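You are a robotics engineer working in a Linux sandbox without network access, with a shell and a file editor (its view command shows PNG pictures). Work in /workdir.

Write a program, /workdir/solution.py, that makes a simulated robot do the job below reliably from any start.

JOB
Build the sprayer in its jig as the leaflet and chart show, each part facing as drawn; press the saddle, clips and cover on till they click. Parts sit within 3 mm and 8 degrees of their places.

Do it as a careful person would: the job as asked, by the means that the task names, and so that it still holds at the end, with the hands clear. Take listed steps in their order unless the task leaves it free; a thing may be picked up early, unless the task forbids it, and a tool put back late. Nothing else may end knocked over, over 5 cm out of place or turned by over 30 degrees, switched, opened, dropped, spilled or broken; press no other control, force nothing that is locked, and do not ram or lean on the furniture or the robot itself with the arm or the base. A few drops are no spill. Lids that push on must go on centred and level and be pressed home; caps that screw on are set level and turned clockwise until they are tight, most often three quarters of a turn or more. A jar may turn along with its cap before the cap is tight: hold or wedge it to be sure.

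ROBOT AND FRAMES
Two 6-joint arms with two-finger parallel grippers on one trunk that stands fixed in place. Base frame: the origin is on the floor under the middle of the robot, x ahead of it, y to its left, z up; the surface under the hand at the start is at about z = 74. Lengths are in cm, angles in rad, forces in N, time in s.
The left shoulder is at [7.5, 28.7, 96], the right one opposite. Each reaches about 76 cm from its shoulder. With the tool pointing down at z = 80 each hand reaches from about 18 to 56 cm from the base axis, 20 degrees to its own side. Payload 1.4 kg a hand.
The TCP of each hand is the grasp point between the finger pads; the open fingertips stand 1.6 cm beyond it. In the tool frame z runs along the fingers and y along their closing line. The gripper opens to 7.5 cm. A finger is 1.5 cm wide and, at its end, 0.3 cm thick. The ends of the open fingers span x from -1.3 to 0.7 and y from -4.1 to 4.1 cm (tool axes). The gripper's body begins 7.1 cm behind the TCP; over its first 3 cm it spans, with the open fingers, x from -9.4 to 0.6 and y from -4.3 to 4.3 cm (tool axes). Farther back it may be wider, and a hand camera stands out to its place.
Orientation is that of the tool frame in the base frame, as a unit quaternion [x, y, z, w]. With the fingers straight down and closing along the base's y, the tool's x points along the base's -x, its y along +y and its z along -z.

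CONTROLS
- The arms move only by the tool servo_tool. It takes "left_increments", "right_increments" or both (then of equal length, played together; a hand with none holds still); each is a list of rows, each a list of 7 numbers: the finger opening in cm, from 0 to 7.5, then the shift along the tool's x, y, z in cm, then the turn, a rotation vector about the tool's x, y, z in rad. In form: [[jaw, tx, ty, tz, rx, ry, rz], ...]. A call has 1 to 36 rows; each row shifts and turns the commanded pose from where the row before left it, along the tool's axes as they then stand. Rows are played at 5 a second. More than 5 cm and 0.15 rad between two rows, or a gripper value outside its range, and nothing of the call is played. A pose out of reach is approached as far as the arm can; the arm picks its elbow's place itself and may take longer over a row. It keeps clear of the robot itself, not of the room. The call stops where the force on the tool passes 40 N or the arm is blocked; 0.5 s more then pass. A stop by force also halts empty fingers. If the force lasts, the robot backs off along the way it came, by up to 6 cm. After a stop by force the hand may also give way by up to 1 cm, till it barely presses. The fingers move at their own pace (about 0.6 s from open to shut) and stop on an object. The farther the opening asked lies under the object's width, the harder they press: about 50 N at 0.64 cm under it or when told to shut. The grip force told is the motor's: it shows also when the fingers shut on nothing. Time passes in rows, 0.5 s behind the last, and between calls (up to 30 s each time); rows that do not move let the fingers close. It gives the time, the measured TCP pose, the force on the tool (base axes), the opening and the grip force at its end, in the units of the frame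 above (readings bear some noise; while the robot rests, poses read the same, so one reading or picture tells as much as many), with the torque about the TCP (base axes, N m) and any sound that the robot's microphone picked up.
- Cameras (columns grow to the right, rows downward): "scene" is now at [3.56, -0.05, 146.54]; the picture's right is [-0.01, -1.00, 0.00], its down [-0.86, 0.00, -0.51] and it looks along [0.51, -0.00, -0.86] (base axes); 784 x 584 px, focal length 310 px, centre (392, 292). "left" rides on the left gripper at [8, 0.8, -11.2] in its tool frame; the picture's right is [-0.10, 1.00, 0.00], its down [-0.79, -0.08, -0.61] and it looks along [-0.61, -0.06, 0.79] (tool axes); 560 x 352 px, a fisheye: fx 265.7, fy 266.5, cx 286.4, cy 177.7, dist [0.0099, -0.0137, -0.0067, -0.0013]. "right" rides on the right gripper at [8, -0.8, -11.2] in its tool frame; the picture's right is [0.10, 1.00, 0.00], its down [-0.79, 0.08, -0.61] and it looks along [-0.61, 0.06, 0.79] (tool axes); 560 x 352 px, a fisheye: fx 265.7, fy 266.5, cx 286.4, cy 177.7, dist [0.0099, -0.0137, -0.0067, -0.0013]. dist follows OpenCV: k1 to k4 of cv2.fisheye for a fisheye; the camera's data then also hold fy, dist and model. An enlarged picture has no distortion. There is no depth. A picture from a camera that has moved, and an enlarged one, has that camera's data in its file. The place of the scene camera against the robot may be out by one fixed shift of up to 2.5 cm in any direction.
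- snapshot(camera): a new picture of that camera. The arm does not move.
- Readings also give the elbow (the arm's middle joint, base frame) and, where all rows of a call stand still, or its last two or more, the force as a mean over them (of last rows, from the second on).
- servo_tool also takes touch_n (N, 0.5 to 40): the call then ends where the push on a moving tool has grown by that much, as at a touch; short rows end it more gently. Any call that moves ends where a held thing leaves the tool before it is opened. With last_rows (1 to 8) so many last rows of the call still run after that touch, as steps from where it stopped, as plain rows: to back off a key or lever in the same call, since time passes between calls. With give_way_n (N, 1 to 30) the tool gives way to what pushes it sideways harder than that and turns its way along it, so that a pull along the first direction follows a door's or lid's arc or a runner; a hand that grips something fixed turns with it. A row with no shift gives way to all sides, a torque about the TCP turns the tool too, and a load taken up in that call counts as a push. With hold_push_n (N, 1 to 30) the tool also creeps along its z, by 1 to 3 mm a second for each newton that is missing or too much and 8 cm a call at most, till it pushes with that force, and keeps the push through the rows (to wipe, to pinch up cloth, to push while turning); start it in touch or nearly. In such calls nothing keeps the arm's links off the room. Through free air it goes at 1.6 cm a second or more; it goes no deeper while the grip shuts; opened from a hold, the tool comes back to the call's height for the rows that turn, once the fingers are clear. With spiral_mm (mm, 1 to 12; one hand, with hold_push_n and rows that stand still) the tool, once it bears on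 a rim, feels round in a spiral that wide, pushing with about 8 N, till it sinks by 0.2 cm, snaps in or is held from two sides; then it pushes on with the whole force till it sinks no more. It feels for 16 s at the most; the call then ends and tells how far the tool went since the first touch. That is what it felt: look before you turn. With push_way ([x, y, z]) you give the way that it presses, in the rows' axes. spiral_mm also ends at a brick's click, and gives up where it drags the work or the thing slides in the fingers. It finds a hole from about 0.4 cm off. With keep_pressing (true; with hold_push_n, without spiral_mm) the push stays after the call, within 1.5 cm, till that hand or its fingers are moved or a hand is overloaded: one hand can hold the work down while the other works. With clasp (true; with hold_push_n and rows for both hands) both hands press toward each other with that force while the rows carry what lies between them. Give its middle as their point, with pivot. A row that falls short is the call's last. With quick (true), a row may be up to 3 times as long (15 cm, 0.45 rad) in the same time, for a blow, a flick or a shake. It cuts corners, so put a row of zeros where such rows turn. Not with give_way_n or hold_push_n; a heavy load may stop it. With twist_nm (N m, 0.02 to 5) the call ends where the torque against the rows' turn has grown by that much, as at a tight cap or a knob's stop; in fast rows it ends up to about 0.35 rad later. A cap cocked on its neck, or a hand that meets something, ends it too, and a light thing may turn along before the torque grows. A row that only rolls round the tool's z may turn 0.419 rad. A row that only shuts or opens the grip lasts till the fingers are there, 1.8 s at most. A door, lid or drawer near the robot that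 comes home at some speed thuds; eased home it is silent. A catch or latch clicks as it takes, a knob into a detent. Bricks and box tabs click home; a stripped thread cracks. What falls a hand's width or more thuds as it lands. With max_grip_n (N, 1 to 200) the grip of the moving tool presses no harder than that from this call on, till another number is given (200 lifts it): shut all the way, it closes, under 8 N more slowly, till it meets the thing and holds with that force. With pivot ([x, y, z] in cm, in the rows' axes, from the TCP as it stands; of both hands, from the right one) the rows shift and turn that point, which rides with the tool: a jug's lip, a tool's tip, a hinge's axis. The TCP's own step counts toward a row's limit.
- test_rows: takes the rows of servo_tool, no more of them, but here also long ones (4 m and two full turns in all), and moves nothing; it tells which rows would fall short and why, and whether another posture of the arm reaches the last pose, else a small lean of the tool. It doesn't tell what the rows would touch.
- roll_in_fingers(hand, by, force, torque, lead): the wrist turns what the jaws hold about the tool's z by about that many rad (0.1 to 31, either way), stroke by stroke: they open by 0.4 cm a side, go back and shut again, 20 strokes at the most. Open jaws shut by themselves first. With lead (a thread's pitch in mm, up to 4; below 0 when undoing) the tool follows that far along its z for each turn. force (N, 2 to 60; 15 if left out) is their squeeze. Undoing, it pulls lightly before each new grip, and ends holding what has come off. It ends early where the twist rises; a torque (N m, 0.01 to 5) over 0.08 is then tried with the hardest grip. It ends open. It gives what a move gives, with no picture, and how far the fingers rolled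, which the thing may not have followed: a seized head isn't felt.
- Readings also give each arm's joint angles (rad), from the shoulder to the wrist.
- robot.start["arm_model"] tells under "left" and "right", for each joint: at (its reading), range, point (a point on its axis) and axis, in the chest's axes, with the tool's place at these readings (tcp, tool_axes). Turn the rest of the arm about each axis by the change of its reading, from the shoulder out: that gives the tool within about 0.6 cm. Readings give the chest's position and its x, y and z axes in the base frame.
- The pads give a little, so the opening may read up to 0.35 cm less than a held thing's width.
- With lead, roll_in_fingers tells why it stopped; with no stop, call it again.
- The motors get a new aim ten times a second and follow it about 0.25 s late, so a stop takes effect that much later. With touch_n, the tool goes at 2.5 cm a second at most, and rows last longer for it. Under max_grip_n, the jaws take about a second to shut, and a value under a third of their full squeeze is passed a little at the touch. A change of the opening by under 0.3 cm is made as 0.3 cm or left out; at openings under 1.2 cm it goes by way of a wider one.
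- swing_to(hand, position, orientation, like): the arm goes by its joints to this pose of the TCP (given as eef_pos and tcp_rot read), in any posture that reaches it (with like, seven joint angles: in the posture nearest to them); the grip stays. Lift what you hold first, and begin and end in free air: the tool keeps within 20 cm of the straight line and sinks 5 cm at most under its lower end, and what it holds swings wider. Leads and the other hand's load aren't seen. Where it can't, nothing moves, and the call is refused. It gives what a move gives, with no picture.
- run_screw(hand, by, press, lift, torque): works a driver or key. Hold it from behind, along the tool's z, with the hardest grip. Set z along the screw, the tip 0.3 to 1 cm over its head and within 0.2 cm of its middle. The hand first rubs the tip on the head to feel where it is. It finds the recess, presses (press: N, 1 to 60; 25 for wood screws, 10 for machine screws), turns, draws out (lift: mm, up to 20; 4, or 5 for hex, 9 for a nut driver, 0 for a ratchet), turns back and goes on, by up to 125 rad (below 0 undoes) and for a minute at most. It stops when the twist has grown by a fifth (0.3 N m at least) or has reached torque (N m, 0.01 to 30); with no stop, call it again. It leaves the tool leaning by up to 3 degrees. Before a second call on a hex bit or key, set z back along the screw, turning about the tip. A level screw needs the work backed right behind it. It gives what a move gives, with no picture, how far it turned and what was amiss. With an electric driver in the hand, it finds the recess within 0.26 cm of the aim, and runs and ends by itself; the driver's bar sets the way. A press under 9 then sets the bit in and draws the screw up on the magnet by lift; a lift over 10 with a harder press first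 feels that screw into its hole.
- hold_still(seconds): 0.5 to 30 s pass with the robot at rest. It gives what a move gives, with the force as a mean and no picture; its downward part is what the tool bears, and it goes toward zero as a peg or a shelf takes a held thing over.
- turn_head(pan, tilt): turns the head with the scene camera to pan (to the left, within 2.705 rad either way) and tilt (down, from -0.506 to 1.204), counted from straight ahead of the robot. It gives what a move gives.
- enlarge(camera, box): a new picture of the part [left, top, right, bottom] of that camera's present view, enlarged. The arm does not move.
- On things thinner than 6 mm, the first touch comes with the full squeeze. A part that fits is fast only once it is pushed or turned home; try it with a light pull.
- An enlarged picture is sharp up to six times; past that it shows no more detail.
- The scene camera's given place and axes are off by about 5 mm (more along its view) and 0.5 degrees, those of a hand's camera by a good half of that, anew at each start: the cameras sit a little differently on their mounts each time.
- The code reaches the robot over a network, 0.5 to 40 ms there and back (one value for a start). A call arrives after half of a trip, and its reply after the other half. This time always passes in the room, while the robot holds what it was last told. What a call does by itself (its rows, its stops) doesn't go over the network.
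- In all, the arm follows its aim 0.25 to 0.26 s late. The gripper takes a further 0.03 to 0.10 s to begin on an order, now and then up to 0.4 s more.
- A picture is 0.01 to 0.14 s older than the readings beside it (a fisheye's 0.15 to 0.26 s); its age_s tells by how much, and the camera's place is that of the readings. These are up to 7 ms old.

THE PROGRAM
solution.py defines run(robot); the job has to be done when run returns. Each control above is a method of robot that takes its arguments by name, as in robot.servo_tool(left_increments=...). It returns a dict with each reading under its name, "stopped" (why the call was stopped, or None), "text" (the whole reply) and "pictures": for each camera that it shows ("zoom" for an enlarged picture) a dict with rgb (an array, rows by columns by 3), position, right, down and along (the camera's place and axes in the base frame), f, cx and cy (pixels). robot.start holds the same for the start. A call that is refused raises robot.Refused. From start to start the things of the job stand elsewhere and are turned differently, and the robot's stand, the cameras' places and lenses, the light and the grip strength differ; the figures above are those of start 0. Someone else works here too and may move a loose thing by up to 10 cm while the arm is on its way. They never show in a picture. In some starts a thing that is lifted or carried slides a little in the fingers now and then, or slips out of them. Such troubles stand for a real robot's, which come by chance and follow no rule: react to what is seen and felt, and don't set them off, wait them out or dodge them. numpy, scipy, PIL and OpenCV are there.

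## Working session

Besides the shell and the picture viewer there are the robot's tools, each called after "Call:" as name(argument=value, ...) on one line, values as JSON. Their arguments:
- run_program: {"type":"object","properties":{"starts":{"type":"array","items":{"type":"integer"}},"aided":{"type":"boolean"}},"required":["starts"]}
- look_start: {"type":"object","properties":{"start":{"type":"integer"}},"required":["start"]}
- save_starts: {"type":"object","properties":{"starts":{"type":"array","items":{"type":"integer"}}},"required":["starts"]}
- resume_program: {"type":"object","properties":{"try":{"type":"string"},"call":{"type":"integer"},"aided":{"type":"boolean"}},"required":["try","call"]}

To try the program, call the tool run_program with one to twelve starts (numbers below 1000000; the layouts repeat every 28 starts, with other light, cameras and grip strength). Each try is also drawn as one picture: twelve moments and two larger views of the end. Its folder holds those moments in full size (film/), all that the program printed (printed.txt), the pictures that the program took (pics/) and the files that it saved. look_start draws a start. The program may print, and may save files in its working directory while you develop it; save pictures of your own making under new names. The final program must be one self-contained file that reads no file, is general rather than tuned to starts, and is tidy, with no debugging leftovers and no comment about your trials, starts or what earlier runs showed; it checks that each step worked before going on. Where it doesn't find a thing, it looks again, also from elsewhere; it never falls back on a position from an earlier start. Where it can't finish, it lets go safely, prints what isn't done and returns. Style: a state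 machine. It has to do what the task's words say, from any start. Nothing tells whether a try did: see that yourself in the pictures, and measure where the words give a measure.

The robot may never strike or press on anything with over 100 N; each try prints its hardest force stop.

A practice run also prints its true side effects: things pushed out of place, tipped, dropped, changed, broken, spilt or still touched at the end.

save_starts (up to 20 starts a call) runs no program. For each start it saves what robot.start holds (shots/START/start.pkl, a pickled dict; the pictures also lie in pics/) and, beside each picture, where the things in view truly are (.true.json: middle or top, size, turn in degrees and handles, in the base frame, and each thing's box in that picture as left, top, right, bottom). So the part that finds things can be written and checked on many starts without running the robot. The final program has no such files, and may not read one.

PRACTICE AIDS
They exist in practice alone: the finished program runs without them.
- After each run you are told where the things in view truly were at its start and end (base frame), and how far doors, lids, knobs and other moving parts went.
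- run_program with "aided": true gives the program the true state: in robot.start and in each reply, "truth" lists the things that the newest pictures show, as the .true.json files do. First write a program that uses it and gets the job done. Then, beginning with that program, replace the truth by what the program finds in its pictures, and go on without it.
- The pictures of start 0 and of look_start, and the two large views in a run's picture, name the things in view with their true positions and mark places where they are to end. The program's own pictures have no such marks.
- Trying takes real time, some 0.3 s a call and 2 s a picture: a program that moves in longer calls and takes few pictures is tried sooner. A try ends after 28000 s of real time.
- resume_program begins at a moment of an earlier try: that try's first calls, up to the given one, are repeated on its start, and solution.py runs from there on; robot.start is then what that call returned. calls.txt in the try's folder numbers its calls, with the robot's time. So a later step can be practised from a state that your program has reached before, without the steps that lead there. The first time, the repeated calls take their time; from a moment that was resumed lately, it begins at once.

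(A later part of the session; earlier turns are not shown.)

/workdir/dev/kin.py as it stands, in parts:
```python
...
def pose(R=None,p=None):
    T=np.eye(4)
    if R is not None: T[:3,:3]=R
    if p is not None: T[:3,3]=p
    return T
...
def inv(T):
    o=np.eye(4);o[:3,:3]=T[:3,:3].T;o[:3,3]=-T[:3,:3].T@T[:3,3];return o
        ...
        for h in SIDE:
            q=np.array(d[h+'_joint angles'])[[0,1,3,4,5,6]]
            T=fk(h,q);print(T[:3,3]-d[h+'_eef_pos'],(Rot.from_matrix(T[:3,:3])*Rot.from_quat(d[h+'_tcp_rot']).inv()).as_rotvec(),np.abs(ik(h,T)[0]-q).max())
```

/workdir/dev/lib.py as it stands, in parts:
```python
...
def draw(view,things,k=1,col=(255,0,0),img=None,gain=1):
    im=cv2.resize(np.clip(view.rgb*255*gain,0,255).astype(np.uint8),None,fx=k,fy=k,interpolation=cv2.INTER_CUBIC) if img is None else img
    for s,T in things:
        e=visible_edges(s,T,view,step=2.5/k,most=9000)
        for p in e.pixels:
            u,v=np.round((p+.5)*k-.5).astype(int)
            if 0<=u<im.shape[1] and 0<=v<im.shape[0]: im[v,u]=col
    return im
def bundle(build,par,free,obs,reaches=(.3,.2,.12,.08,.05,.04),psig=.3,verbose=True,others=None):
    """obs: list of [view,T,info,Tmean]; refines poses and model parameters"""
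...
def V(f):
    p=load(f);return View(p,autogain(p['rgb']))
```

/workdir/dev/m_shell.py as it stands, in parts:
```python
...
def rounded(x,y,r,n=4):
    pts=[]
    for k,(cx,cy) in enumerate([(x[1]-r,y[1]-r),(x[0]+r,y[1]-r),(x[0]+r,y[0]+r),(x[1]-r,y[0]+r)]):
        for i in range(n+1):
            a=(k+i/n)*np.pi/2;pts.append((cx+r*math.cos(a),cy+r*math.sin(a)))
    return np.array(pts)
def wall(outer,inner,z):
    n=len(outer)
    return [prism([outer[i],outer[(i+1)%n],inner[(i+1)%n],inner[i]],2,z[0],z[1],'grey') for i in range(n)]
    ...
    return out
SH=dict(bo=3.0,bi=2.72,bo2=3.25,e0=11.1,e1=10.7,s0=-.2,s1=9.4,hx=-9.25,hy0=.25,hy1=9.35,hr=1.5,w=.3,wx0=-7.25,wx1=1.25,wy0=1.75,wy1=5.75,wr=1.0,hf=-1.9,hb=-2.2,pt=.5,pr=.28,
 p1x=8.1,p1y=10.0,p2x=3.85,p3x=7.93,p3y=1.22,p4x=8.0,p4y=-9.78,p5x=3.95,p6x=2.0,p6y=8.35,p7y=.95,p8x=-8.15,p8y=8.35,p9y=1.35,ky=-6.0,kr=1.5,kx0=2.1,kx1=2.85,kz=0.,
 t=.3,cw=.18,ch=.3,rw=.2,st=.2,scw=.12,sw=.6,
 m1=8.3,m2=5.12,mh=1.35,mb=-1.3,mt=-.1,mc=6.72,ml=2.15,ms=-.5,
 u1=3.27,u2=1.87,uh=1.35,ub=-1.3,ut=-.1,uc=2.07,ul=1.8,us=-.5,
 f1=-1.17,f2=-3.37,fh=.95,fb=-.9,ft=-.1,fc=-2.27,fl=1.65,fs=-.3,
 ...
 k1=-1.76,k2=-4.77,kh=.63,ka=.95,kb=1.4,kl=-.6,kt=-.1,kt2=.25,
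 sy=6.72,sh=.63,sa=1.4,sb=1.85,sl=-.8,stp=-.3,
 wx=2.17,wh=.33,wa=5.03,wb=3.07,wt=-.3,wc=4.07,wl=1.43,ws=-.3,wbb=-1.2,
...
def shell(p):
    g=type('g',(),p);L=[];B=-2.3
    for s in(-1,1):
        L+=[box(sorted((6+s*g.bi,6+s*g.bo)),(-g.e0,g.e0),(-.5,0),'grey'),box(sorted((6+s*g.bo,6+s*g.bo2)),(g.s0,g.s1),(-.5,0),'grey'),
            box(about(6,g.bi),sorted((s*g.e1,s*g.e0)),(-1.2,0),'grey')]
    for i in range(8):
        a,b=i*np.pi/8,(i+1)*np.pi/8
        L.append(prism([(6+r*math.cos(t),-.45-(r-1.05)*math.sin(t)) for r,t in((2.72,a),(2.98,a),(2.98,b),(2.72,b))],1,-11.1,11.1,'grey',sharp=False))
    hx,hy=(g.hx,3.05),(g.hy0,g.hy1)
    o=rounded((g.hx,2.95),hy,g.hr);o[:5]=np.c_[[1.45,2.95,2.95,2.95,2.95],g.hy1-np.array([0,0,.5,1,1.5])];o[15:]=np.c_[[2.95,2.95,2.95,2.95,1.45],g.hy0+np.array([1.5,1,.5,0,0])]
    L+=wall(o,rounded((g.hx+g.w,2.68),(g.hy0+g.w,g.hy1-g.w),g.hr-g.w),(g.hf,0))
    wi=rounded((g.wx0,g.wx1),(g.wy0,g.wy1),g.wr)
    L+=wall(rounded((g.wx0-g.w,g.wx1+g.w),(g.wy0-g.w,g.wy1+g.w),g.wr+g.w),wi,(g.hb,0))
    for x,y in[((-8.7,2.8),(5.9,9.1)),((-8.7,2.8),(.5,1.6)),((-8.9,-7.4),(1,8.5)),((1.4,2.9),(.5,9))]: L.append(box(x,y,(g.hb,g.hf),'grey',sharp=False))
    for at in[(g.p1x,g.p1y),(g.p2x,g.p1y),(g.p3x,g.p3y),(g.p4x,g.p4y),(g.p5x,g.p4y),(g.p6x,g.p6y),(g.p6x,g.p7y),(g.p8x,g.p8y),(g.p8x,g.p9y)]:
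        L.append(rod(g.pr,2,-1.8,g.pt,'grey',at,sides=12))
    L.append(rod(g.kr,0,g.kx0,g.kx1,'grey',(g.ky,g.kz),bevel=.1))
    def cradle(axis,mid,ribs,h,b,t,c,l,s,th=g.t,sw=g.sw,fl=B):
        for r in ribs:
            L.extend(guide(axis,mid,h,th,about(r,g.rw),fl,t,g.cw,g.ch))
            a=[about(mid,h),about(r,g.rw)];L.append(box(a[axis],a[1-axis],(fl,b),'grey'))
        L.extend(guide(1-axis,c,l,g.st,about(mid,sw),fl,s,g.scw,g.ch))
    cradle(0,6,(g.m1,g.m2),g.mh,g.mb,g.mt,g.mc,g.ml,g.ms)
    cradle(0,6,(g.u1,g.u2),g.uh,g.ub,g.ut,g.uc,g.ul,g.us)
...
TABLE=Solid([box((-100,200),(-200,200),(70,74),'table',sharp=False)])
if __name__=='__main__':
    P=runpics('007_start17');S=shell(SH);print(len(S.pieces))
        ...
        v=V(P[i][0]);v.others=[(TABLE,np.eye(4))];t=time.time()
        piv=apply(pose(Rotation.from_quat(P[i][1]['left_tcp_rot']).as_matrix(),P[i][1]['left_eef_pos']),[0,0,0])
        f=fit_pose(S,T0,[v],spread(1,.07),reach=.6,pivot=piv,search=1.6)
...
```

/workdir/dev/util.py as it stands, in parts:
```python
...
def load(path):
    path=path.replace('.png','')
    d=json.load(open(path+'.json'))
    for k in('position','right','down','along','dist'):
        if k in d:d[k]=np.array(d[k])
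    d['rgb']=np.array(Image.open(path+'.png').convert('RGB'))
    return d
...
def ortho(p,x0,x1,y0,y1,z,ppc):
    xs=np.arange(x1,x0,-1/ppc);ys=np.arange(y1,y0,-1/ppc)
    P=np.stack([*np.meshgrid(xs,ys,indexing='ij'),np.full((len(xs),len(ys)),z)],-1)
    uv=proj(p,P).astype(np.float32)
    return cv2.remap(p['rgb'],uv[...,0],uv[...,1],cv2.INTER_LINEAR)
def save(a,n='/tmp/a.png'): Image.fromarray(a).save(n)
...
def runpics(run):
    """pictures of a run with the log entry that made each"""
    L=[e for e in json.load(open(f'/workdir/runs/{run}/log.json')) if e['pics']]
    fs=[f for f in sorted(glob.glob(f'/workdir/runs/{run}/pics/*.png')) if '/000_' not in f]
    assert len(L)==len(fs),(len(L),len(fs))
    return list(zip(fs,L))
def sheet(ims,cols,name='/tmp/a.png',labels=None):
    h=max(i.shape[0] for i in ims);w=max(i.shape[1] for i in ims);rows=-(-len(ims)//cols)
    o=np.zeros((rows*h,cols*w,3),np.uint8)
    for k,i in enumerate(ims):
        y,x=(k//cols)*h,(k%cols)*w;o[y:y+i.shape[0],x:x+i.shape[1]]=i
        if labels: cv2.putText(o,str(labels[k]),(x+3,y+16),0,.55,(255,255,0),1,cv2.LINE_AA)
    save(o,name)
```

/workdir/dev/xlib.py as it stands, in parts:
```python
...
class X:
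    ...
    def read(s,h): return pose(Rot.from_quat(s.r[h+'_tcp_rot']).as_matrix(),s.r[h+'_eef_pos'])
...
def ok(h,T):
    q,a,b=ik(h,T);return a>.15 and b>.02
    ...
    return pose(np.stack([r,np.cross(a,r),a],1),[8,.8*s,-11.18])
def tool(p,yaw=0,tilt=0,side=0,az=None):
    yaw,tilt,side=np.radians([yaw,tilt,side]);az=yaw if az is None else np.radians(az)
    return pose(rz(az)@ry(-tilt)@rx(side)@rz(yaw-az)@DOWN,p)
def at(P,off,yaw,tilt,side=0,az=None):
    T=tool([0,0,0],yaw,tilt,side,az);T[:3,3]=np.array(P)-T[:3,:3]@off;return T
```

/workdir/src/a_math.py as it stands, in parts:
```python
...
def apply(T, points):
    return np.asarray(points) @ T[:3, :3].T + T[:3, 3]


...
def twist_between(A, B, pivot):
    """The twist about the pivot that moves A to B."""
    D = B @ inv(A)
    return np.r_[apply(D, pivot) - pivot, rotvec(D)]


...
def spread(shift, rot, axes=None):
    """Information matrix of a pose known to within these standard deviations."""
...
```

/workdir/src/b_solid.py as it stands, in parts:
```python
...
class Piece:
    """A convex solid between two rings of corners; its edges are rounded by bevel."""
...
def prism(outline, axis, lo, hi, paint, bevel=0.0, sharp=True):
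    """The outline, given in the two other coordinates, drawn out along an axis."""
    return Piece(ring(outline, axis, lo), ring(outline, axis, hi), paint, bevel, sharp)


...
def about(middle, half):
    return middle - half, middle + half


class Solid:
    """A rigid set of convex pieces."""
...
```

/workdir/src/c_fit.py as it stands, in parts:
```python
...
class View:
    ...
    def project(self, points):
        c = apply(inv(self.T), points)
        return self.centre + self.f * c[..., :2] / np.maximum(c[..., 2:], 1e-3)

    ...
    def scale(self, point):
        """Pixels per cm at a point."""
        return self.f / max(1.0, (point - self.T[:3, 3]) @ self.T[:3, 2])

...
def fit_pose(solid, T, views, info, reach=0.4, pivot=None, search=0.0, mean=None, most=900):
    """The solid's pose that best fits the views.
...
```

View /tmp/a.png

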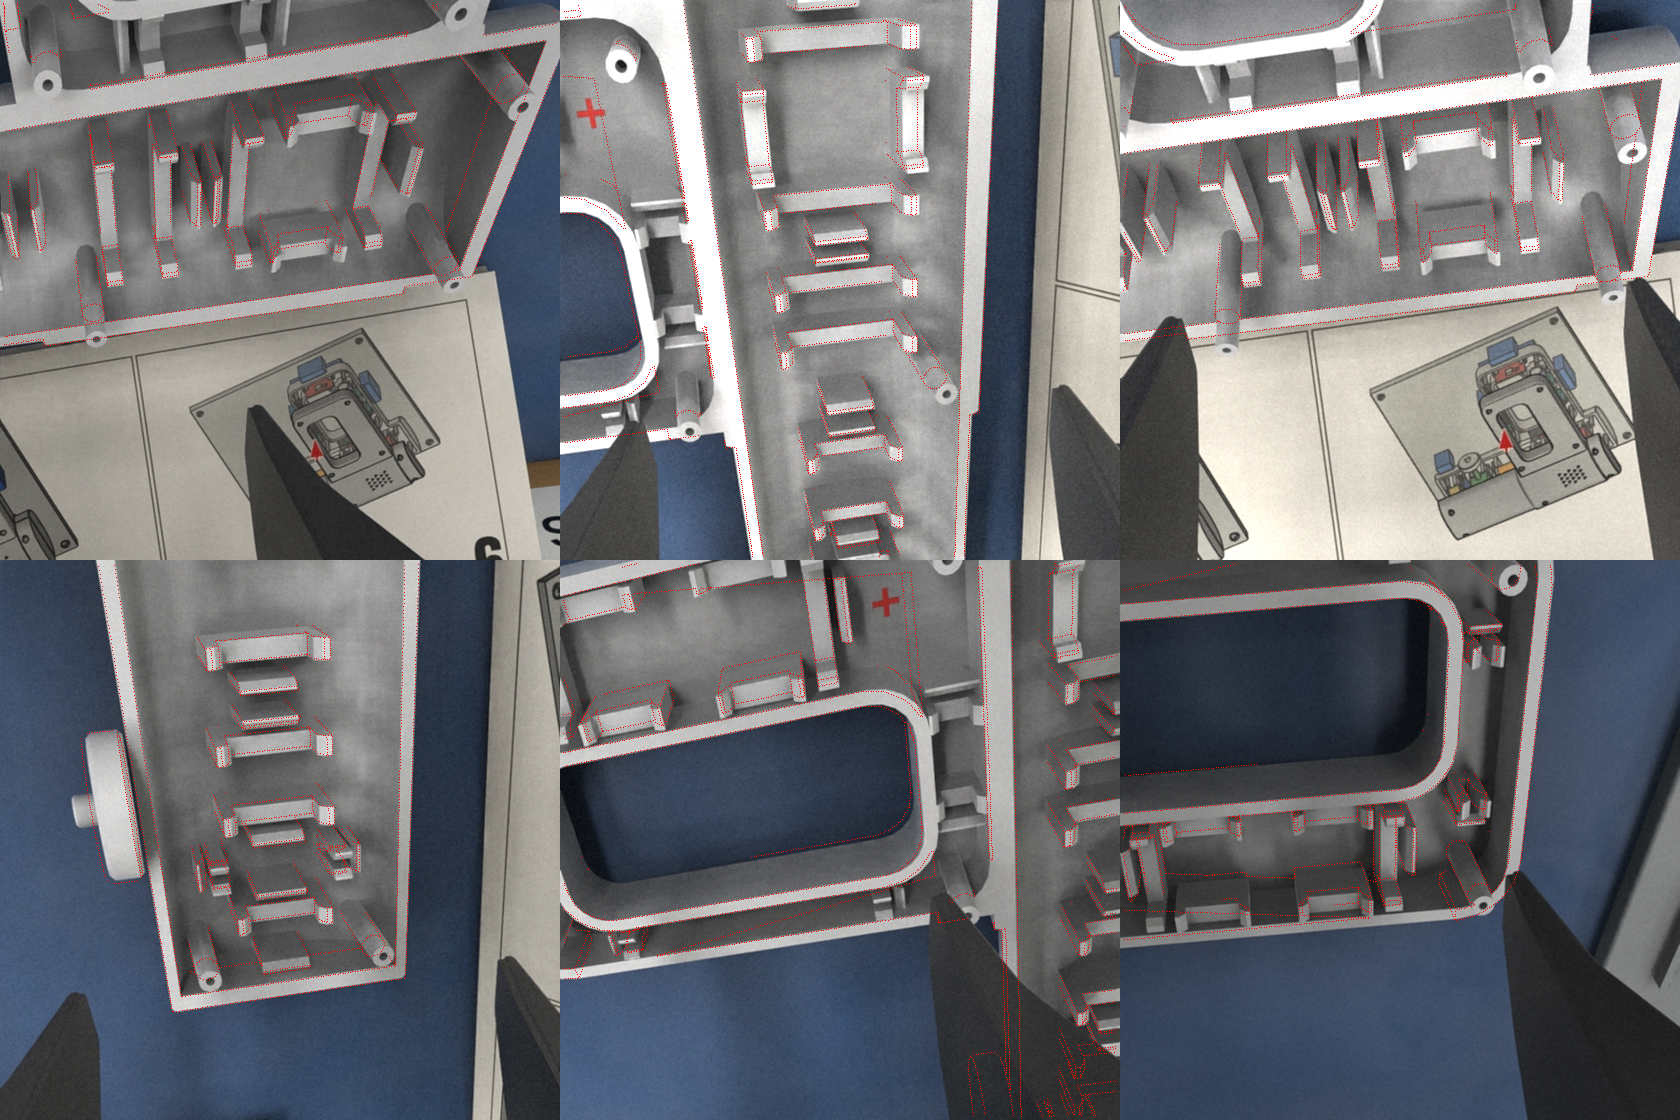

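```bash
cd /workdir/dev; python3 - <<'EOF'
s=open('m_shell.py').read()
a=s.index("    hx,hy=");b=s.index("    wi=rounded")
s=s[:a]+"""    o=rounded((g.hx,2.68+g.w),(g.hy0,g.hy1),g.hr)
    L+=wall(o,rounded((g.hx+g.w,2.68),(g.hy0+g.w,g.hy1-g.w),g.hr-g.w),(g.hf,0))
    for y in((g.hy0,g.hy0+g.w),(g.hy1-g.w,g.hy1)):L.append(box((1.4,2.9),y,(g.hf,0),'grey'))
    for y,sg in((g.hy0+g.w,1),(g.hy1-g.w,-1)):L.append(prism([(2.9,y),(1.9,y),(2.9,y+sg*1.0)],2,g.hf,0,'grey',sharp=False))
"""+s[b:]
s=s.replace("pt=.5,","pt=1.3,pt2=1.2,").replace("rod(g.pr,2,-1.8,g.pt,","rod(g.pr,2,-1.8,g.pt if at[0]>3 else g.pt2,").replace("hf=-1.9,hb=-2.2","hf=-1.6,hb=-1.9").replace("sl=-.8,stp=-.3","sl=-.5,stp=0.")
s=s.replace("box(about(6,g.bi),sorted((s*g.e1,s*g.e0)),(-1.2,0),'grey')]","prism([(6-g.bi,0),(6+g.bi,0),(8.5,-1.2),(7.2,-2.2),(4.8,-2.2),(3.5,-1.2)],1,*sorted((s*g.e1,s*g.e0)),'grey')]")
s=s[:s.index("if __name__")]
open('m_shell.py','w').write(s)
EOF
cat > t.py <<'EOF'
from m_shell import *
obs=pickle.load(open('/tmp/obs.pkl','rb'))
par=dict(SH)
fixed=('e0','hx','bo2')
free=[k for k in par if k not in fixed]
t=time.time()
bundle(shell,par,free,obs,reaches=(.35,.3,.25,.2,.15,.1,.07,.05),psig=.25)
print(time.time()-t)
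pickle.dump((par,obs),open('/tmp/obs2.pkl','wb'))
S=shell(par)
sheet([draw(o[0],[(S,o[1])]) for o in [obs[k] for k in (0,3,10,12,14,17)]],3)
EOF
python3 t.py
```

```text
scores [0.79 0.82 0.88 0.84 0.85 0.84 0.77 0.85 0.8  0.83 0.82 0.71 0.77 0.8  0.76 0.82 0.79 0.81]
bo=3.053, bi=2.746, e1=10.696, s0=-0.236, s1=9.383, hy0=0.194, hy1=9.317, hr=1.360, w=0.312, wx0=-7.233, wx1=1.286, wy0=1.707, wy1=5.701, wr=0.888, hf=-1.636, hb=-1.952, pt=1.166, pt2=1.046, pr=0.264, p1x=8.148, p1y=10.007, p2x=3.846, p3x=7.969, p3y=1.204, p4x=8.055, p4y=-9.798, p5x=3.941, p6x=1.993, p6y=8.307, p7y=0.908, p8x=-8.142, p8y=8.314, p9y=1.300, ky=-5.993, kr=1.428, kx0=2.126, kx1=2.891, kz=0.041, t=0.312, cw=-0.040, ch=0.157, rw=0.206, st=0.213, scw=0.135, sw=0.606, m1=8.309, m2=5.106, mh=1.387, mb=-1.316, mt=-0.048, mc=6.708, ml=2.137, ms=-0.402, u1=3.254, u2=1.853, uh=1.335, ub=-1.162, ut=-0.045, uc=2.055, ul=1.784, us=-0.396, f1=-1.192, f2=-3.386, fh=0.935, fb=-0.856, ft=-0.040, fc=-2.291, fl=1.631, fs=-0.394, v1=-5.240, v2=-6.744, vh=0.936, vb=-0.759, vt=-0.044, vc=-5.991, vl=1.138, vs=-0.399, j1=-9.148, jh=0.834, jb=-0.752, jt=-0.048, jc=-9.550, jl=0.836, js=-0.389, ly=-7.945, lh=0.113, lt=-0.042, ll=1.739, l1=1.459, lb=-1.582(0.02), ls=-0.396, lt2=0.218, lsw=0.325, cy=7.510, c1=-0.369, c2=-6.183, chh=0.934, cb=-0.651, ct=0.241, cc=-3.276, cl=3.295, cs=-0.393, k1=-1.770, k2=-4.780, kh=0.661, ka=0.955, kb=1.416, kl=-0.252, kt=0.139, kt2=0.239, sy=6.708, sh=0.655, sa=1.416, sb=1.878, sl=-0.361, stp=0.042, wx=2.141, wh=0.361, wa=5.007, wb=3.006, wt=-0.056, wc=4.006, wl=1.436, ws=-0.389, wbb=-0.754, gy=0.773, ga=0.184, gb=-6.233, gc=-3.022, gl=3.549, gt=-0.068(0.03), gs=-0.394, rx=-8.089, ra=6.422, rb=3.000, rc=4.706, rl=2.040, rt=-0.046(0.02), rs=-0.391
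50.031442642211914
```

View /tmp/a.png

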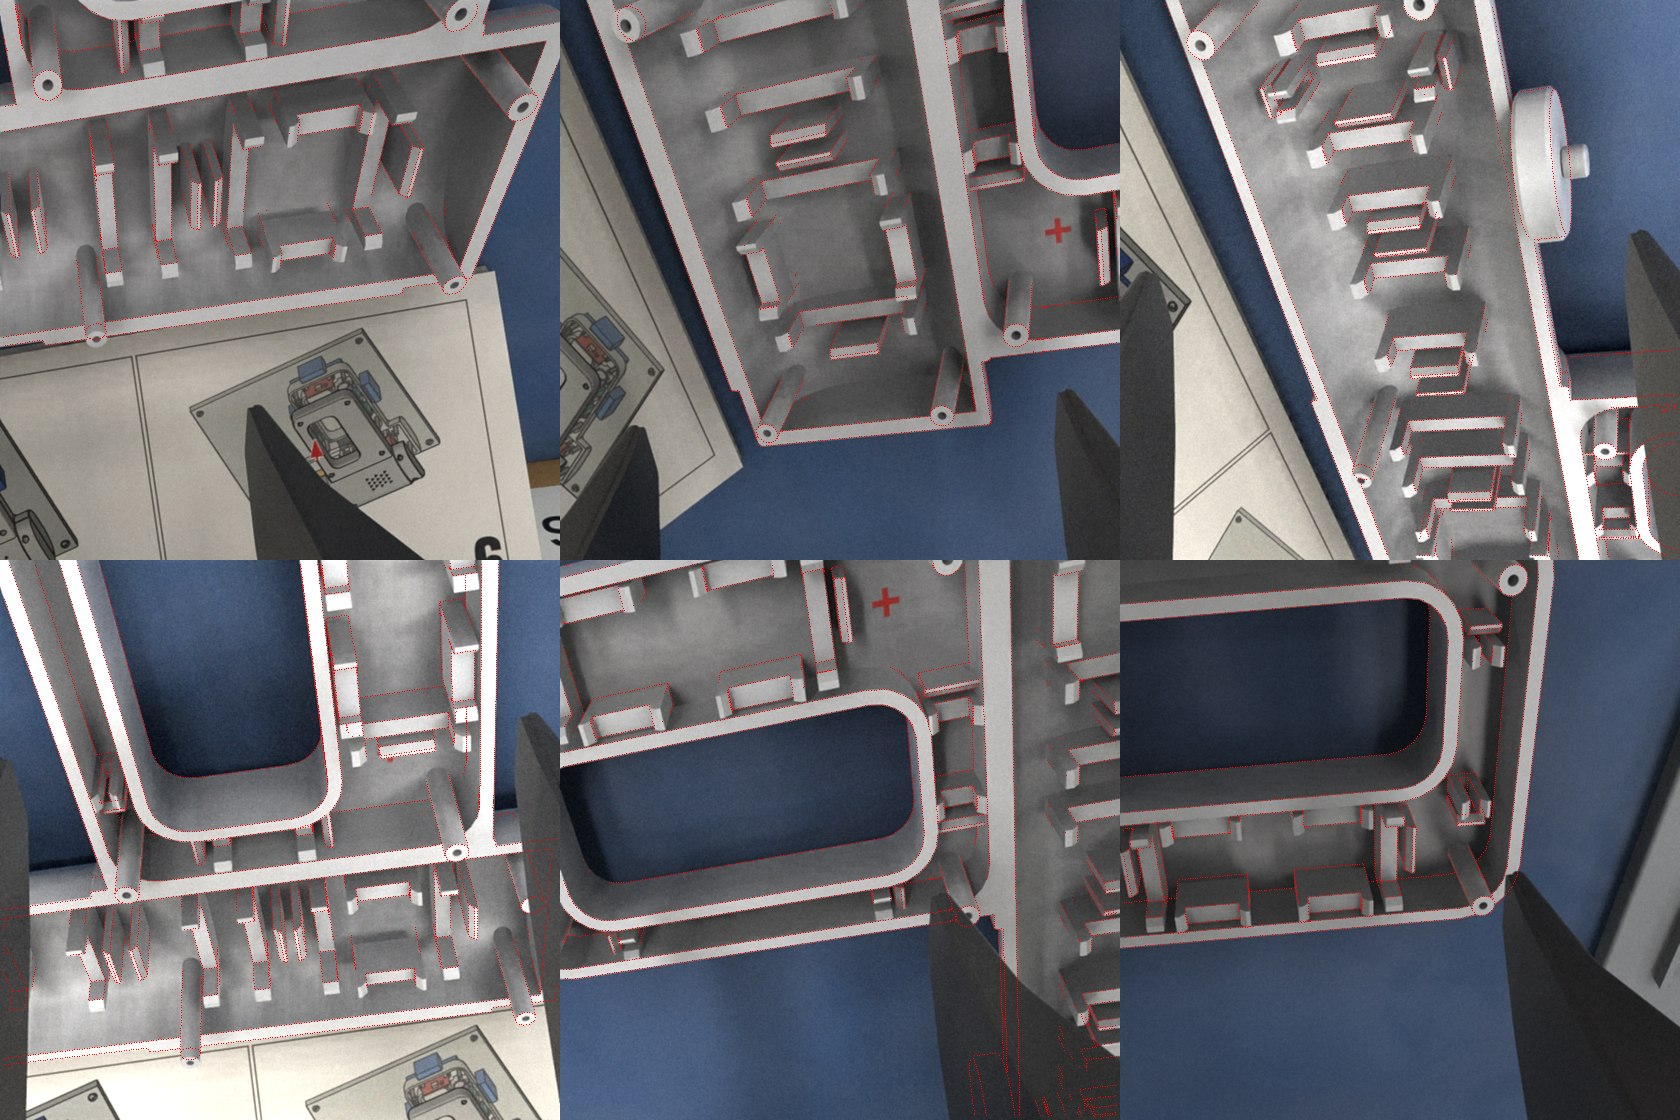

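```bash
cd /workdir/dev; cat > t.py <<'EOF'
from m_shell import *
par,obs=pickle.load(open('/tmp/obs2.pkl','rb'))
par.update(cw=.15,ch=.25,scw=.12)
def crop(o,P,w=1.1):
    v=o[0];p=v.project(apply(o[1],P));s=v.scale(apply(o[1],P))*w
    M=np.array([[140/s,0,140-p[0]*140/s],[0,140/s,140-p[1]*140/s]])
    return cv2.warpAffine(np.clip(v.rgb*200,0,255).astype(np.uint8),M,(280,280),flags=cv2.INTER_CUBIC)
sheet([crop(obs[k],P) for k,P in [(2,[7.4,5.5,-.3]),(4,[7.4,5.5,-.3]),(3,[4.6,5.5,-.3]),(0,[4.6,7.6,-.3]),(6,[7.4,6,-.3]),(9,[6.8,-6,-.3]),(7,[7.4,-7.9,-.3]),(17,[-8.1,6.5,-.3]),(17,[-8.1,3,-.3]),(16,[2.1,3,-.3]),(16,[-.8,8.6,0]),(12,[-.8,8.6,0])]],6)
EOF
python3 t.py
```

```text
(no output)
```

View /tmp/a.png

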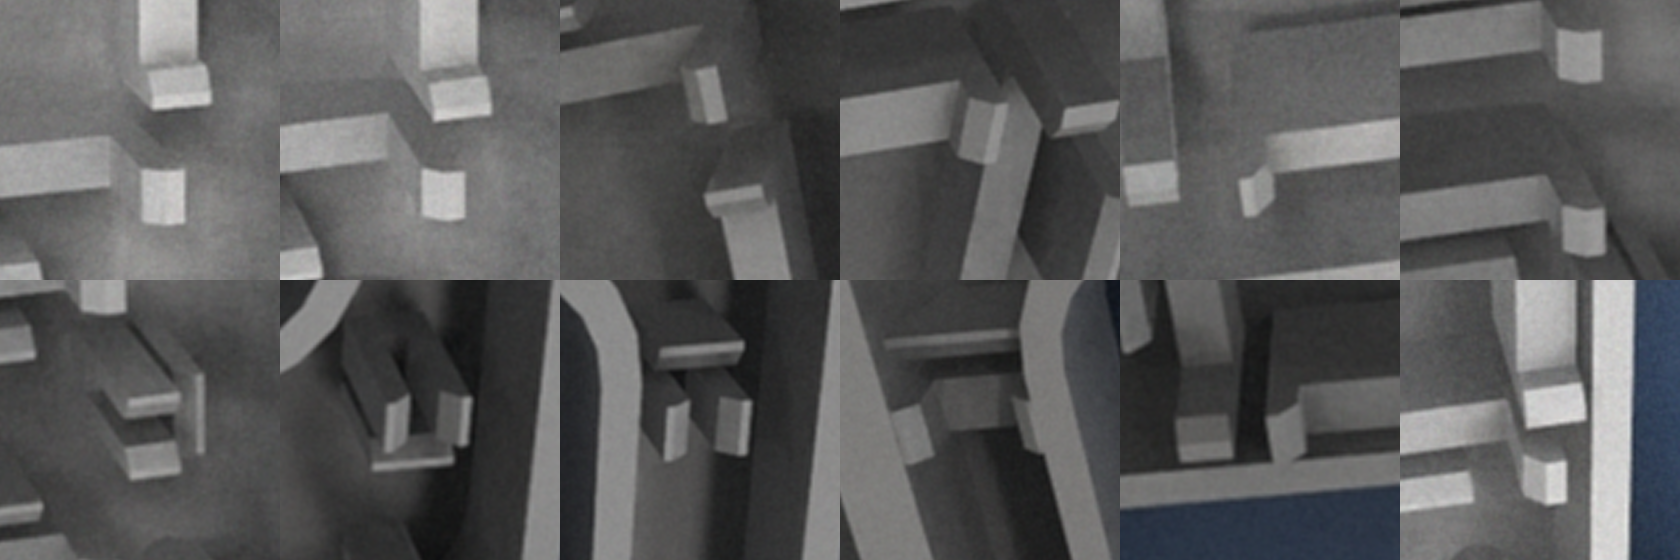

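```bash
cd /workdir/dev; cat > t.py <<'EOF'
from m_shell import *
par,obs=pickle.load(open('/tmp/obs2.pkl','rb'))
par.update(cw=.15,ch=.15,scw=.12)
for k in 'mt ut ft vt jt lt wt gt rt'.split(): par[k]=0.
par.update(ct=.3,kt=.2,stp=.1,t=.3)
free=[k for k in par if k not in ('e0','hx','bo2','cw','ch')]
bundle(shell,par,free,obs,reaches=(.08,.05,.05),psig=.25)
pickle.dump((par,obs),open('/tmp/obs3.pkl','wb'))
print([ (o[0].T[:3,3]*0+ (apply(inv(o[1]),o[0].T[:3,3]))).round(1).tolist() for o in obs[:2]])
EOF
python3 t.py
python3 -c "
from util import *
P=runpics('008_start0')
p=load(P[1][0])
o=ortho(p,39,68,-19,11,75,32)
for x in range(40,68,2): cv2.line(o,(0,int((68-x)*32)),(25,int((68-x)*32)),(255,0,0),1);cv2.putText(o,str(x),(0,int((68-x)*32)),0,.5,(255,255,0))
for y in range(-18,12,2): cv2.line(o,(int((11-y)*32),0),(int((11-y)*32),25),(255,0,0),1);cv2.putText(o,str(y),(int((11-y)*32),20),0,.5,(255,255,0))
k=[i for i,(f,e) in enumerate(P) if e['tag']=='jig']
a=np.vstack([np.hstack([cv2.resize(load(P[k[i]][0])['rgb'],(464,464)) for i in r]) for r in ((0,3),(5,20))])
save(np.hstack([o[:928],a]));print(p['position'])
"
```

```text
scores [0.8  0.83 0.89 0.85 0.86 0.85 0.79 0.85 0.81 0.83 0.84 0.75 0.8  0.82 0.78 0.85 0.82 0.84]
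bo=3.053, bi=2.746, e1=10.695, s0=-0.239, s1=9.381, hy0=0.191, hy1=9.315, hr=1.358, w=0.312, wx0=-7.232, wx1=1.286, wy0=1.703, wy1=5.699, wr=0.886, hf=-1.636, hb=-1.951, pt=1.165, pt2=1.046, pr=0.264, p1x=8.149, p1y=10.006, p2x=3.847, p3x=7.965, p3y=1.203, p4x=8.053, p4y=-9.800, p5x=3.942, p6x=1.994, p6y=8.305, p7y=0.904, p8x=-8.142, p8y=8.312, p9y=1.296, ky=-6.019, kr=1.423, kx0=2.127, kx1=2.890, kz=0.047, t=0.310, rw=0.206, st=0.213, scw=0.137, sw=0.605, m1=8.307, m2=5.104, mh=1.387, mb=-1.314, mt=-0.051, mc=6.706, ml=2.136, ms=-0.402, u1=3.252, u2=1.851, uh=1.336, ub=-1.161, ut=-0.050, uc=2.053, ul=1.784, us=-0.397, f1=-1.196, f2=-3.390, fh=0.935, fb=-0.855, ft=-0.044, fc=-2.294, fl=1.631, fs=-0.396, v1=-5.243, v2=-6.746, vh=0.937, vb=-0.758, vt=-0.048, vc=-5.994, vl=1.136, vs=-0.400, j1=-9.149, jh=0.835, jb=-0.753, jt=-0.047, jc=-9.551, jl=0.836, js=-0.395, ly=-7.947, lh=0.113, lt=-0.047, ll=1.738, l1=1.454, lb=-1.569(0.03), ls=-0.397, lt2=0.212, lsw=0.326, cy=7.509, c1=-0.368, c2=-6.184, chh=0.938, cb=-0.653, ct=0.258, cc=-3.276, cl=3.294, cs=-0.395, k1=-1.770, k2=-4.778, kh=0.658, ka=0.956, kb=1.416, kl=-0.251, kt=0.154, kt2=0.251, sy=6.706, sh=0.655, sa=1.416, sb=1.877, sl=-0.360, stp=0.049, wx=2.143, wh=0.354, wa=5.004, wb=3.002, wt=-0.042, wc=4.003, wl=1.435, ws=-0.393, wbb=-0.751, gy=0.768, ga=0.187, gb=-6.231, gc=-3.022, gl=3.548, gt=-0.041, gs=-0.394, rx=-8.090, ra=6.410, rb=3.000, rc=4.702, rl=2.040, rt=-0.043, rs=-0.392
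[[-4.7, 1.2, 15.1], [-4.7, 1.2, 15.1]]
[ 3.9200e+00 -1.0000e-02  1.4688e+02]
```

View /tmp/a.png

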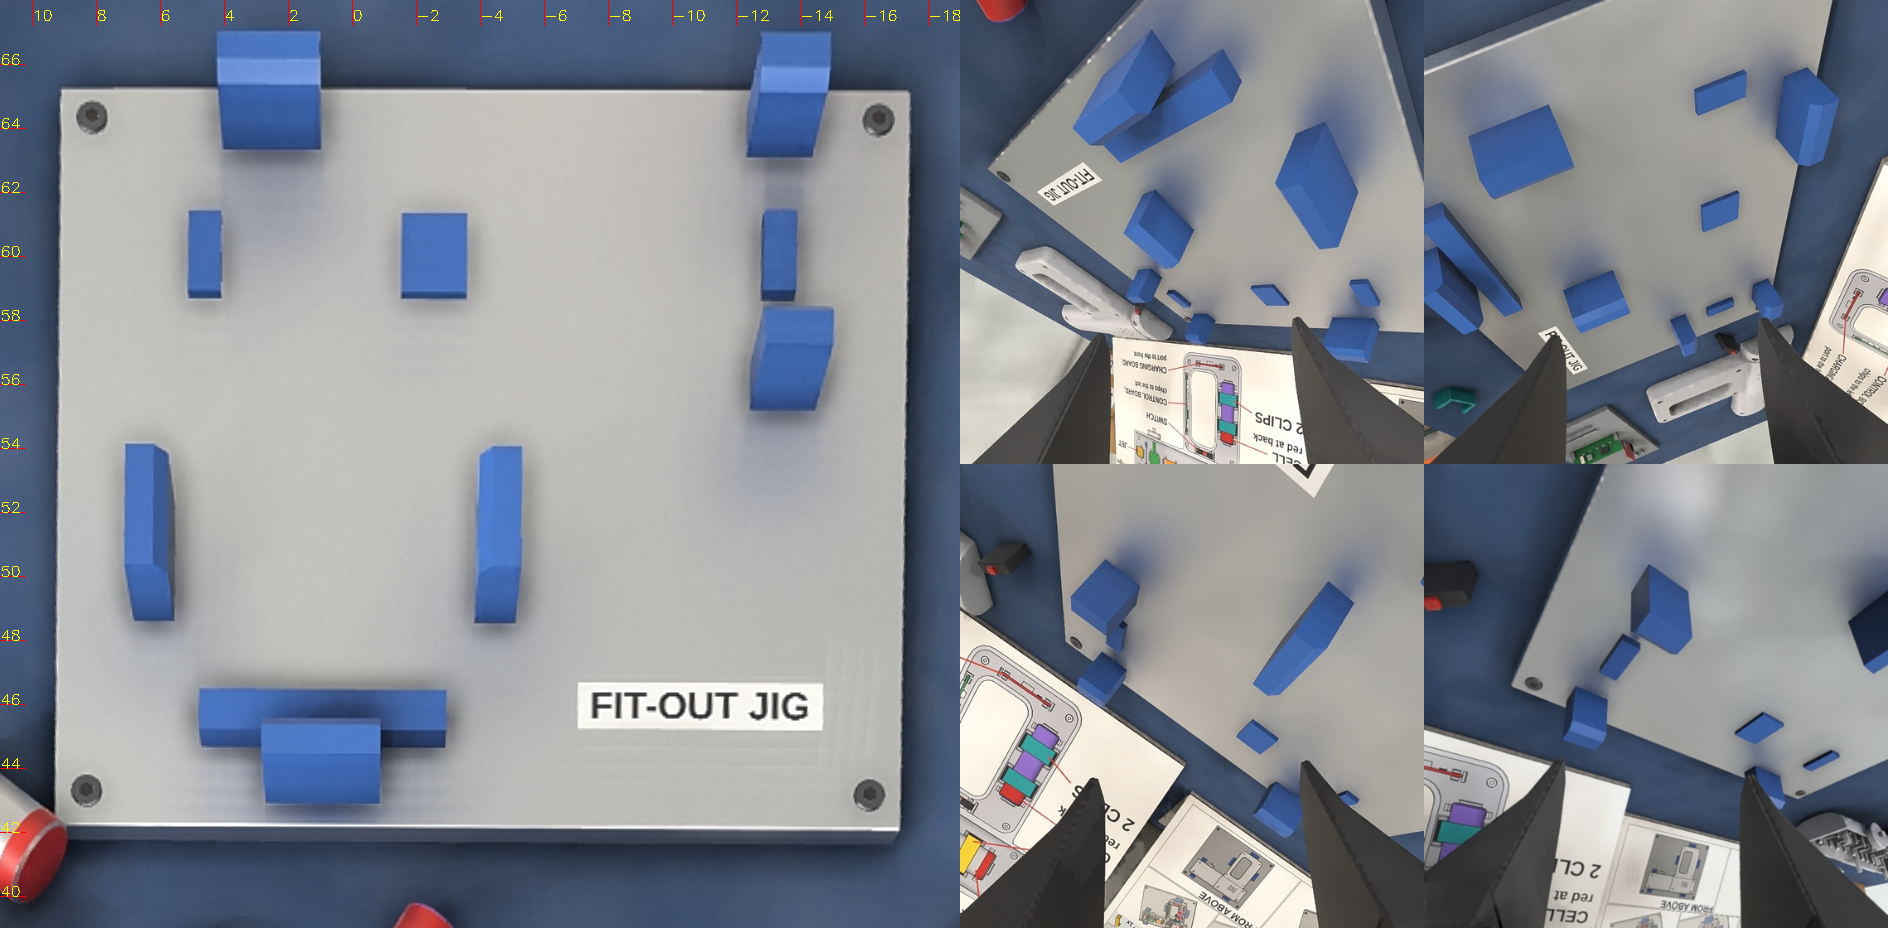

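```bash
cd /workdir/dev; cat > m_jig.py <<'EOF'
from m_shell import *
import kin
exec(open('xlib.py').read().replace('def tool(','def xtool(').split('def ok(')[1].join(['def ok(',''])) if 0 else None
def readT(e,h): return pose(Rotation.from_quat(e[h+'_tcp_rot']).as_matrix(),e[h+'_eef_pos'])
FG=dict(z0=1.6,z1=-.9,z2=-4.,z3=-7.1,a0=-.42,a1=-2.0,a2=-4.2,a3=-9.,b0=.55,b1=.6,b2=.6,b3=.6,t0=.27,t1=.55,t2=1.4,t3=2.4,i0=0.,i1=0.,i2=0.1,i3=.2,u2=.9,u3=1.2)
def fingers(p,gap):
    L=[]
    for s in(-1,1):
        R=[[(p['a%d'%k],s*(gap/2+p['i%d'%k]),p['z%d'%k]),(p['b%d'%k],s*(gap/2+p['i%d'%k]),p['z%d'%k]),(p['b%d'%k],s*(gap/2+p['t%d'%k]),p['z%d'%k]),(p['a%d'%k],s*(gap/2+p['t%d'%k]),p['z%d'%k])] for k in range(4)]
        L+=[Piece(R[k],R[k+1],'hand',bevel=.06) for k in range(3)]
    return Solid(L)
JG=dict(px=11.5,py=13.1,t=1.3,h=2.6,cw=.45,ch=.6,ax=9.4,a0=5.1,a1=8.1,bx=9.2,b0=-10.3,b1=-8.3,cx=2.8,dy=9.5,ey=.1,d0=-5.1,d1=-1.1,fx=-9.4,f0=3.1,f1=6.7,s0=-9.,s1=-8,s2=1.1,s3=8.7,sh=1.,q0=4.9,q1=7.2,qa=8.6,qb=1.5,qc=-9.3,qh=.3,qh2=.15,qw=.5,ox=0.,oy=0.)
def jig(p):
    g=type('g',(),p);L=[box(about(g.ox,g.px),about(g.oy,g.py),(-1,0),'grey',bevel=.1)]
    def blk(axis,a,s,span):
        L.append(prism([(a,0),(a+s*g.t,0),(a+s*g.t,g.h),(a+s*g.cw,g.h),(a,g.h-g.ch)],1-axis,*span,'blue'))
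    blk(0,g.ax,1,(g.a0,g.a1));blk(0,g.bx,1,(g.b0,g.b1));blk(0,g.cx,-1,(g.b0,g.b1));blk(1,g.dy,1,(g.d0,g.d1));blk(1,g.ey,-1,(g.d0,g.d1));blk(0,g.fx,-1,(g.f0,g.f1))
    L+=[box((g.s0,g.s1),(g.s2,g.s3),(0,g.sh),'blue'),box((g.q0,g.q1),about(g.qa,g.qw),(0,g.qh),'blue'),box((g.q0,g.q1),about(g.qb,2*g.qw),(0,g.qh2),'blue'),box((g.q0,g.q1),about(g.qc,g.qw),(0,g.qh),'blue')]
    return Solid(L)
if __name__=='__main__':
    P=runpics('008_start0');S=jig(JG);obs=[];meta=[]
    T0=pose(None,[53.5,-4,75]);F=fingers(FG,7.5)
    v=V(P[1][0]);f=fit_pose(S,T0,[v],spread(1,.01),reach=.6,search=2);print(f.score,f.T[:3,3]);obs.append([v,f.T,spread(3,.02),T0]);meta.append(None)
    n=0
    for fn,e in P:
        if e['tag']!='jig':continue
        h='left' if n<16 else 'right';n+=1
        v=V(fn);H=readT(e,h);v.others=[(F,H)];piv=H[:3,3]
        f=fit_pose(S,T0,[v],spread(1,.07),reach=.8,pivot=piv,search=2.5)
        f=fit_pose(S,f.T,[v],spread(1,.07),reach=.5,pivot=piv,mean=T0)
        obs.append([v,f.T,spread(3,.3),T0]);meta.append((h,e))
    par=dict(JG)
    bundle(jig,par,[k for k in par if k not in('ax','fx','dy','ey')]+['ax','dy'],obs,reaches=(.5,.4,.3,.2,.1,.07),psig=.3)
    pickle.dump((par,obs,meta),open('/tmp/jig.pkl','wb'))
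    S=jig(par)
    for o,m in zip(obs[1:],meta[1:]):
        H=readT(m[1],m[0]);tw=twist_between(o[1],T0,H[:3,3]);print(m[0],H[:3,3].round(0),np.round(m[1][m[0]+'_joint angles'],1),tw[:3].round(2),(tw[3:]/DEG).round(1))
EOF
python3 m_jig.py
```

```text
0.7254725554591634 [53.239 -4.02  75.668]
scores [0.89 0.31 0.22 0.87 0.82 0.5  0.76 0.87 0.8  0.81 0.76 0.88 0.82 0.77 0.73 0.84 0.8  0.81 0.67 0.8  0.79 0.69 0.82 0.82 0.21 0.81 0.8  0.8  0.79 0.88 0.87 0.21 0.15]
px=11.627(0.06), py=13.499(0.06), t=1.297, h=2.906, cw=0.415, ch=0.415, a0=5.131(0.02), a1=8.233(0.04), bx=9.744(0.09), b0=-10.653(0.05), b1=-8.506(0.04), cx=3.096(0.06), d0=-4.985(0.02), d1=-1.360(0.04), f0=3.068, f1=6.700(0.03), s0=-8.927, s1=-7.679, s2=0.992, s3=8.777(0.04), sh=1.021, q0=5.192(0.07), q1=7.685(0.08), qa=8.763(0.04), qb=1.495, qc=-9.403(0.05), qh=0.407, qh2=0.297, qw=0.520, ox=0.217(0.05), oy=-0.053, ax=9.863(0.09), dy=9.659(0.05)
left [47.  5. 84.] [0.4 0.6 0.  1.8 0.2 1.  0. ] [ 1.11 -0.1   1.42] [ 0.8 -0.1  1.2]
left [48. -3. 88.] [0.7 0.9 0.  1.  0.9 1.8 0. ] [0.88 0.37 2.06] [-1.3  0.   0.8]
left [54.  6. 88.] [0.4 1.  0.  0.7 1.1 1.5 0.4] [ 2.5  -0.86  0.79] [-0.4 -0.9  1. ]
left [50.  5. 86.] [ 0.5  0.6  0.   1.6  0.5  1.3 -1.2] [ 2.46 -0.25  0.68] [-0.2 -0.1  1.1]
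left [45. -4. 88.] [0.7 1.1 0.  0.5 1.3 1.7 1. ] [ 1.94 -1.3   0.69] [-0.8 -1.8  1.3]
left [48. -3. 84.] [0.7 0.6 0.  1.8 0.  1.8 1.1] [ 2.1  -1.32  0.73] [-1.1 -0.7  0.6]
left [53.  3. 86.] [0.5 0.6 0.  1.7 0.2 1.8 1.6] [ 2.43 -1.06  1.03] [-1.1 -0.9  0.6]
left [46.  0. 88.] [ 0.7  0.6  0.   1.5  0.7  1.5 -1.2] [ 2.32 -0.57  0.83] [-0.5 -0.3  1.1]
left [47. -1. 86.] [ 0.7  0.8  0.   1.1  0.9  1.5 -1.2] [ 2.24 -0.69  0.65] [-0.3 -0.5  0.6]
left [51.  7. 87.] [0.3 0.7 0.  1.4 0.7 1.3 1.7] [ 2.71 -0.8   0.95] [ 0.  -1.   1.1]
left [57.  8. 86.] [0.2 0.9 0.  1.1 0.6 1.  0.1] [ 2.51 -0.54  0.64] [-0.2 -0.1  0.8]
left [56. -0. 85.] [ 0.6  1.1  0.   0.8  0.9  1.6 -1.3] [ 2.64 -0.62  0.72] [-0.5 -0.3  1.1]
left [49.  4. 85.] [0.3 0.7 0.  1.7 0.3 1.2 1.3] [ 2.42 -0.85  0.82] [-0.2 -0.6  1. ]
left [53. -4. 85.] [0.5 0.9 0.  1.1 0.7 1.4 2. ] [ 2.9  -0.99  0.84] [-0.3 -0.7  1.2]
left [51.  4. 86.] [ 0.6  0.9  0.   0.9  1.1  1.5 -1.6] [ 2.72 -0.41  0.8 ] [-0.1 -0.5  1.2]
left [55.  2. 84.] [ 0.6  0.8  0.   1.4  0.4  1.4 -1.6] [ 2.62 -0.58  0.7 ] [-0.2 -0.   0.9]
right [ 59. -11.  86.] [0.2 1.  0.  0.8 1.1 1.4 1.9] [ 3.05 -1.57  0.34] [-0.7  3.3 -1.3]
right [ 55. -10.  85.] [ 0.3  0.8  0.   1.4  0.4  1.2 -0.4] [ 2.77 -2.24 -0.2 ] [-1.   2.9 -1.6]
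right [48. -4. 84.] [ 0.5  0.6  0.   1.7  0.4  1.2 -1.5] [ 3.05 -2.31 -0.06] [-1.3  2.5 -1.5]
right [50.  4. 86.] [ 0.8  0.9  0.   1.1  0.7  1.8 -1. ] [ 3.08 -2.02  0.17] [-1.6  1.7 -1.2]
right [ 55. -11.  84.] [ 0.3  0.8  0.   1.3  0.5  1.4 -0.1] [ 2.6  -2.03  0.02] [-1.6  2.9 -1.4]
right [46.  4. 86.] [ 0.8  0.8  0.   1.2  0.8  1.7 -0.8] [ 2.83 -2.1   0.26] [-1.8  1.6 -1.3]
right [49. -9. 87.] [ 0.5  0.8  0.   1.2  0.9  1.5 -0.3] [ 2.53 -2.15  0.47] [-1.7  2.3 -1.3]
right [49. -4. 86.] [0.5 0.8 0.  1.1 1.1 1.6 1.9] [ 1.   -1.32  1.88] [1.3 1.2 0.5]
right [49. -5. 85.] [0.4 0.7 0.  1.6 0.5 1.5 1. ] [ 2.38 -1.56  0.04] [-1.5  3.1 -1.2]
right [50. -7. 86.] [ 0.5  0.8  0.   1.1  0.9  1.5 -0. ] [ 2.56 -2.15  0.42] [-1.6  2.5 -1.4]
right [40. -9. 84.] [ 0.7  0.2  0.   2.4 -0.2  1.6 -1.1] [ 2.63 -2.51 -0.24] [-1.2  2.2 -1.5]
right [52.  1. 84.] [ 0.6  0.9  0.   1.   0.8  1.5 -1.3] [ 3.07 -1.99  0.18] [-1.7  1.9 -1.3]
right [54. -8. 86.] [0.4 1.1 0.  0.6 1.4 1.6 2. ] [ 2.72 -1.33  0.51] [-1.   2.7 -1.1]
right [54.  2. 84.] [0.7 1.1 0.  0.8 0.8 1.9 0.2] [ 2.71 -1.89  0.08] [-1.6  2.  -1.5]
right [48. -1. 87.] [0.6 0.9 0.  1.1 0.9 1.7 0.8] [ 1.13 -1.68  1.52] [-0.9  2.5  0.7]
right [45. -4. 85.] [0.5 0.5 0.  1.9 0.3 1.5 1.5] [-0.28 -1.28  0.82] [-0.   0.8  0.6]
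```

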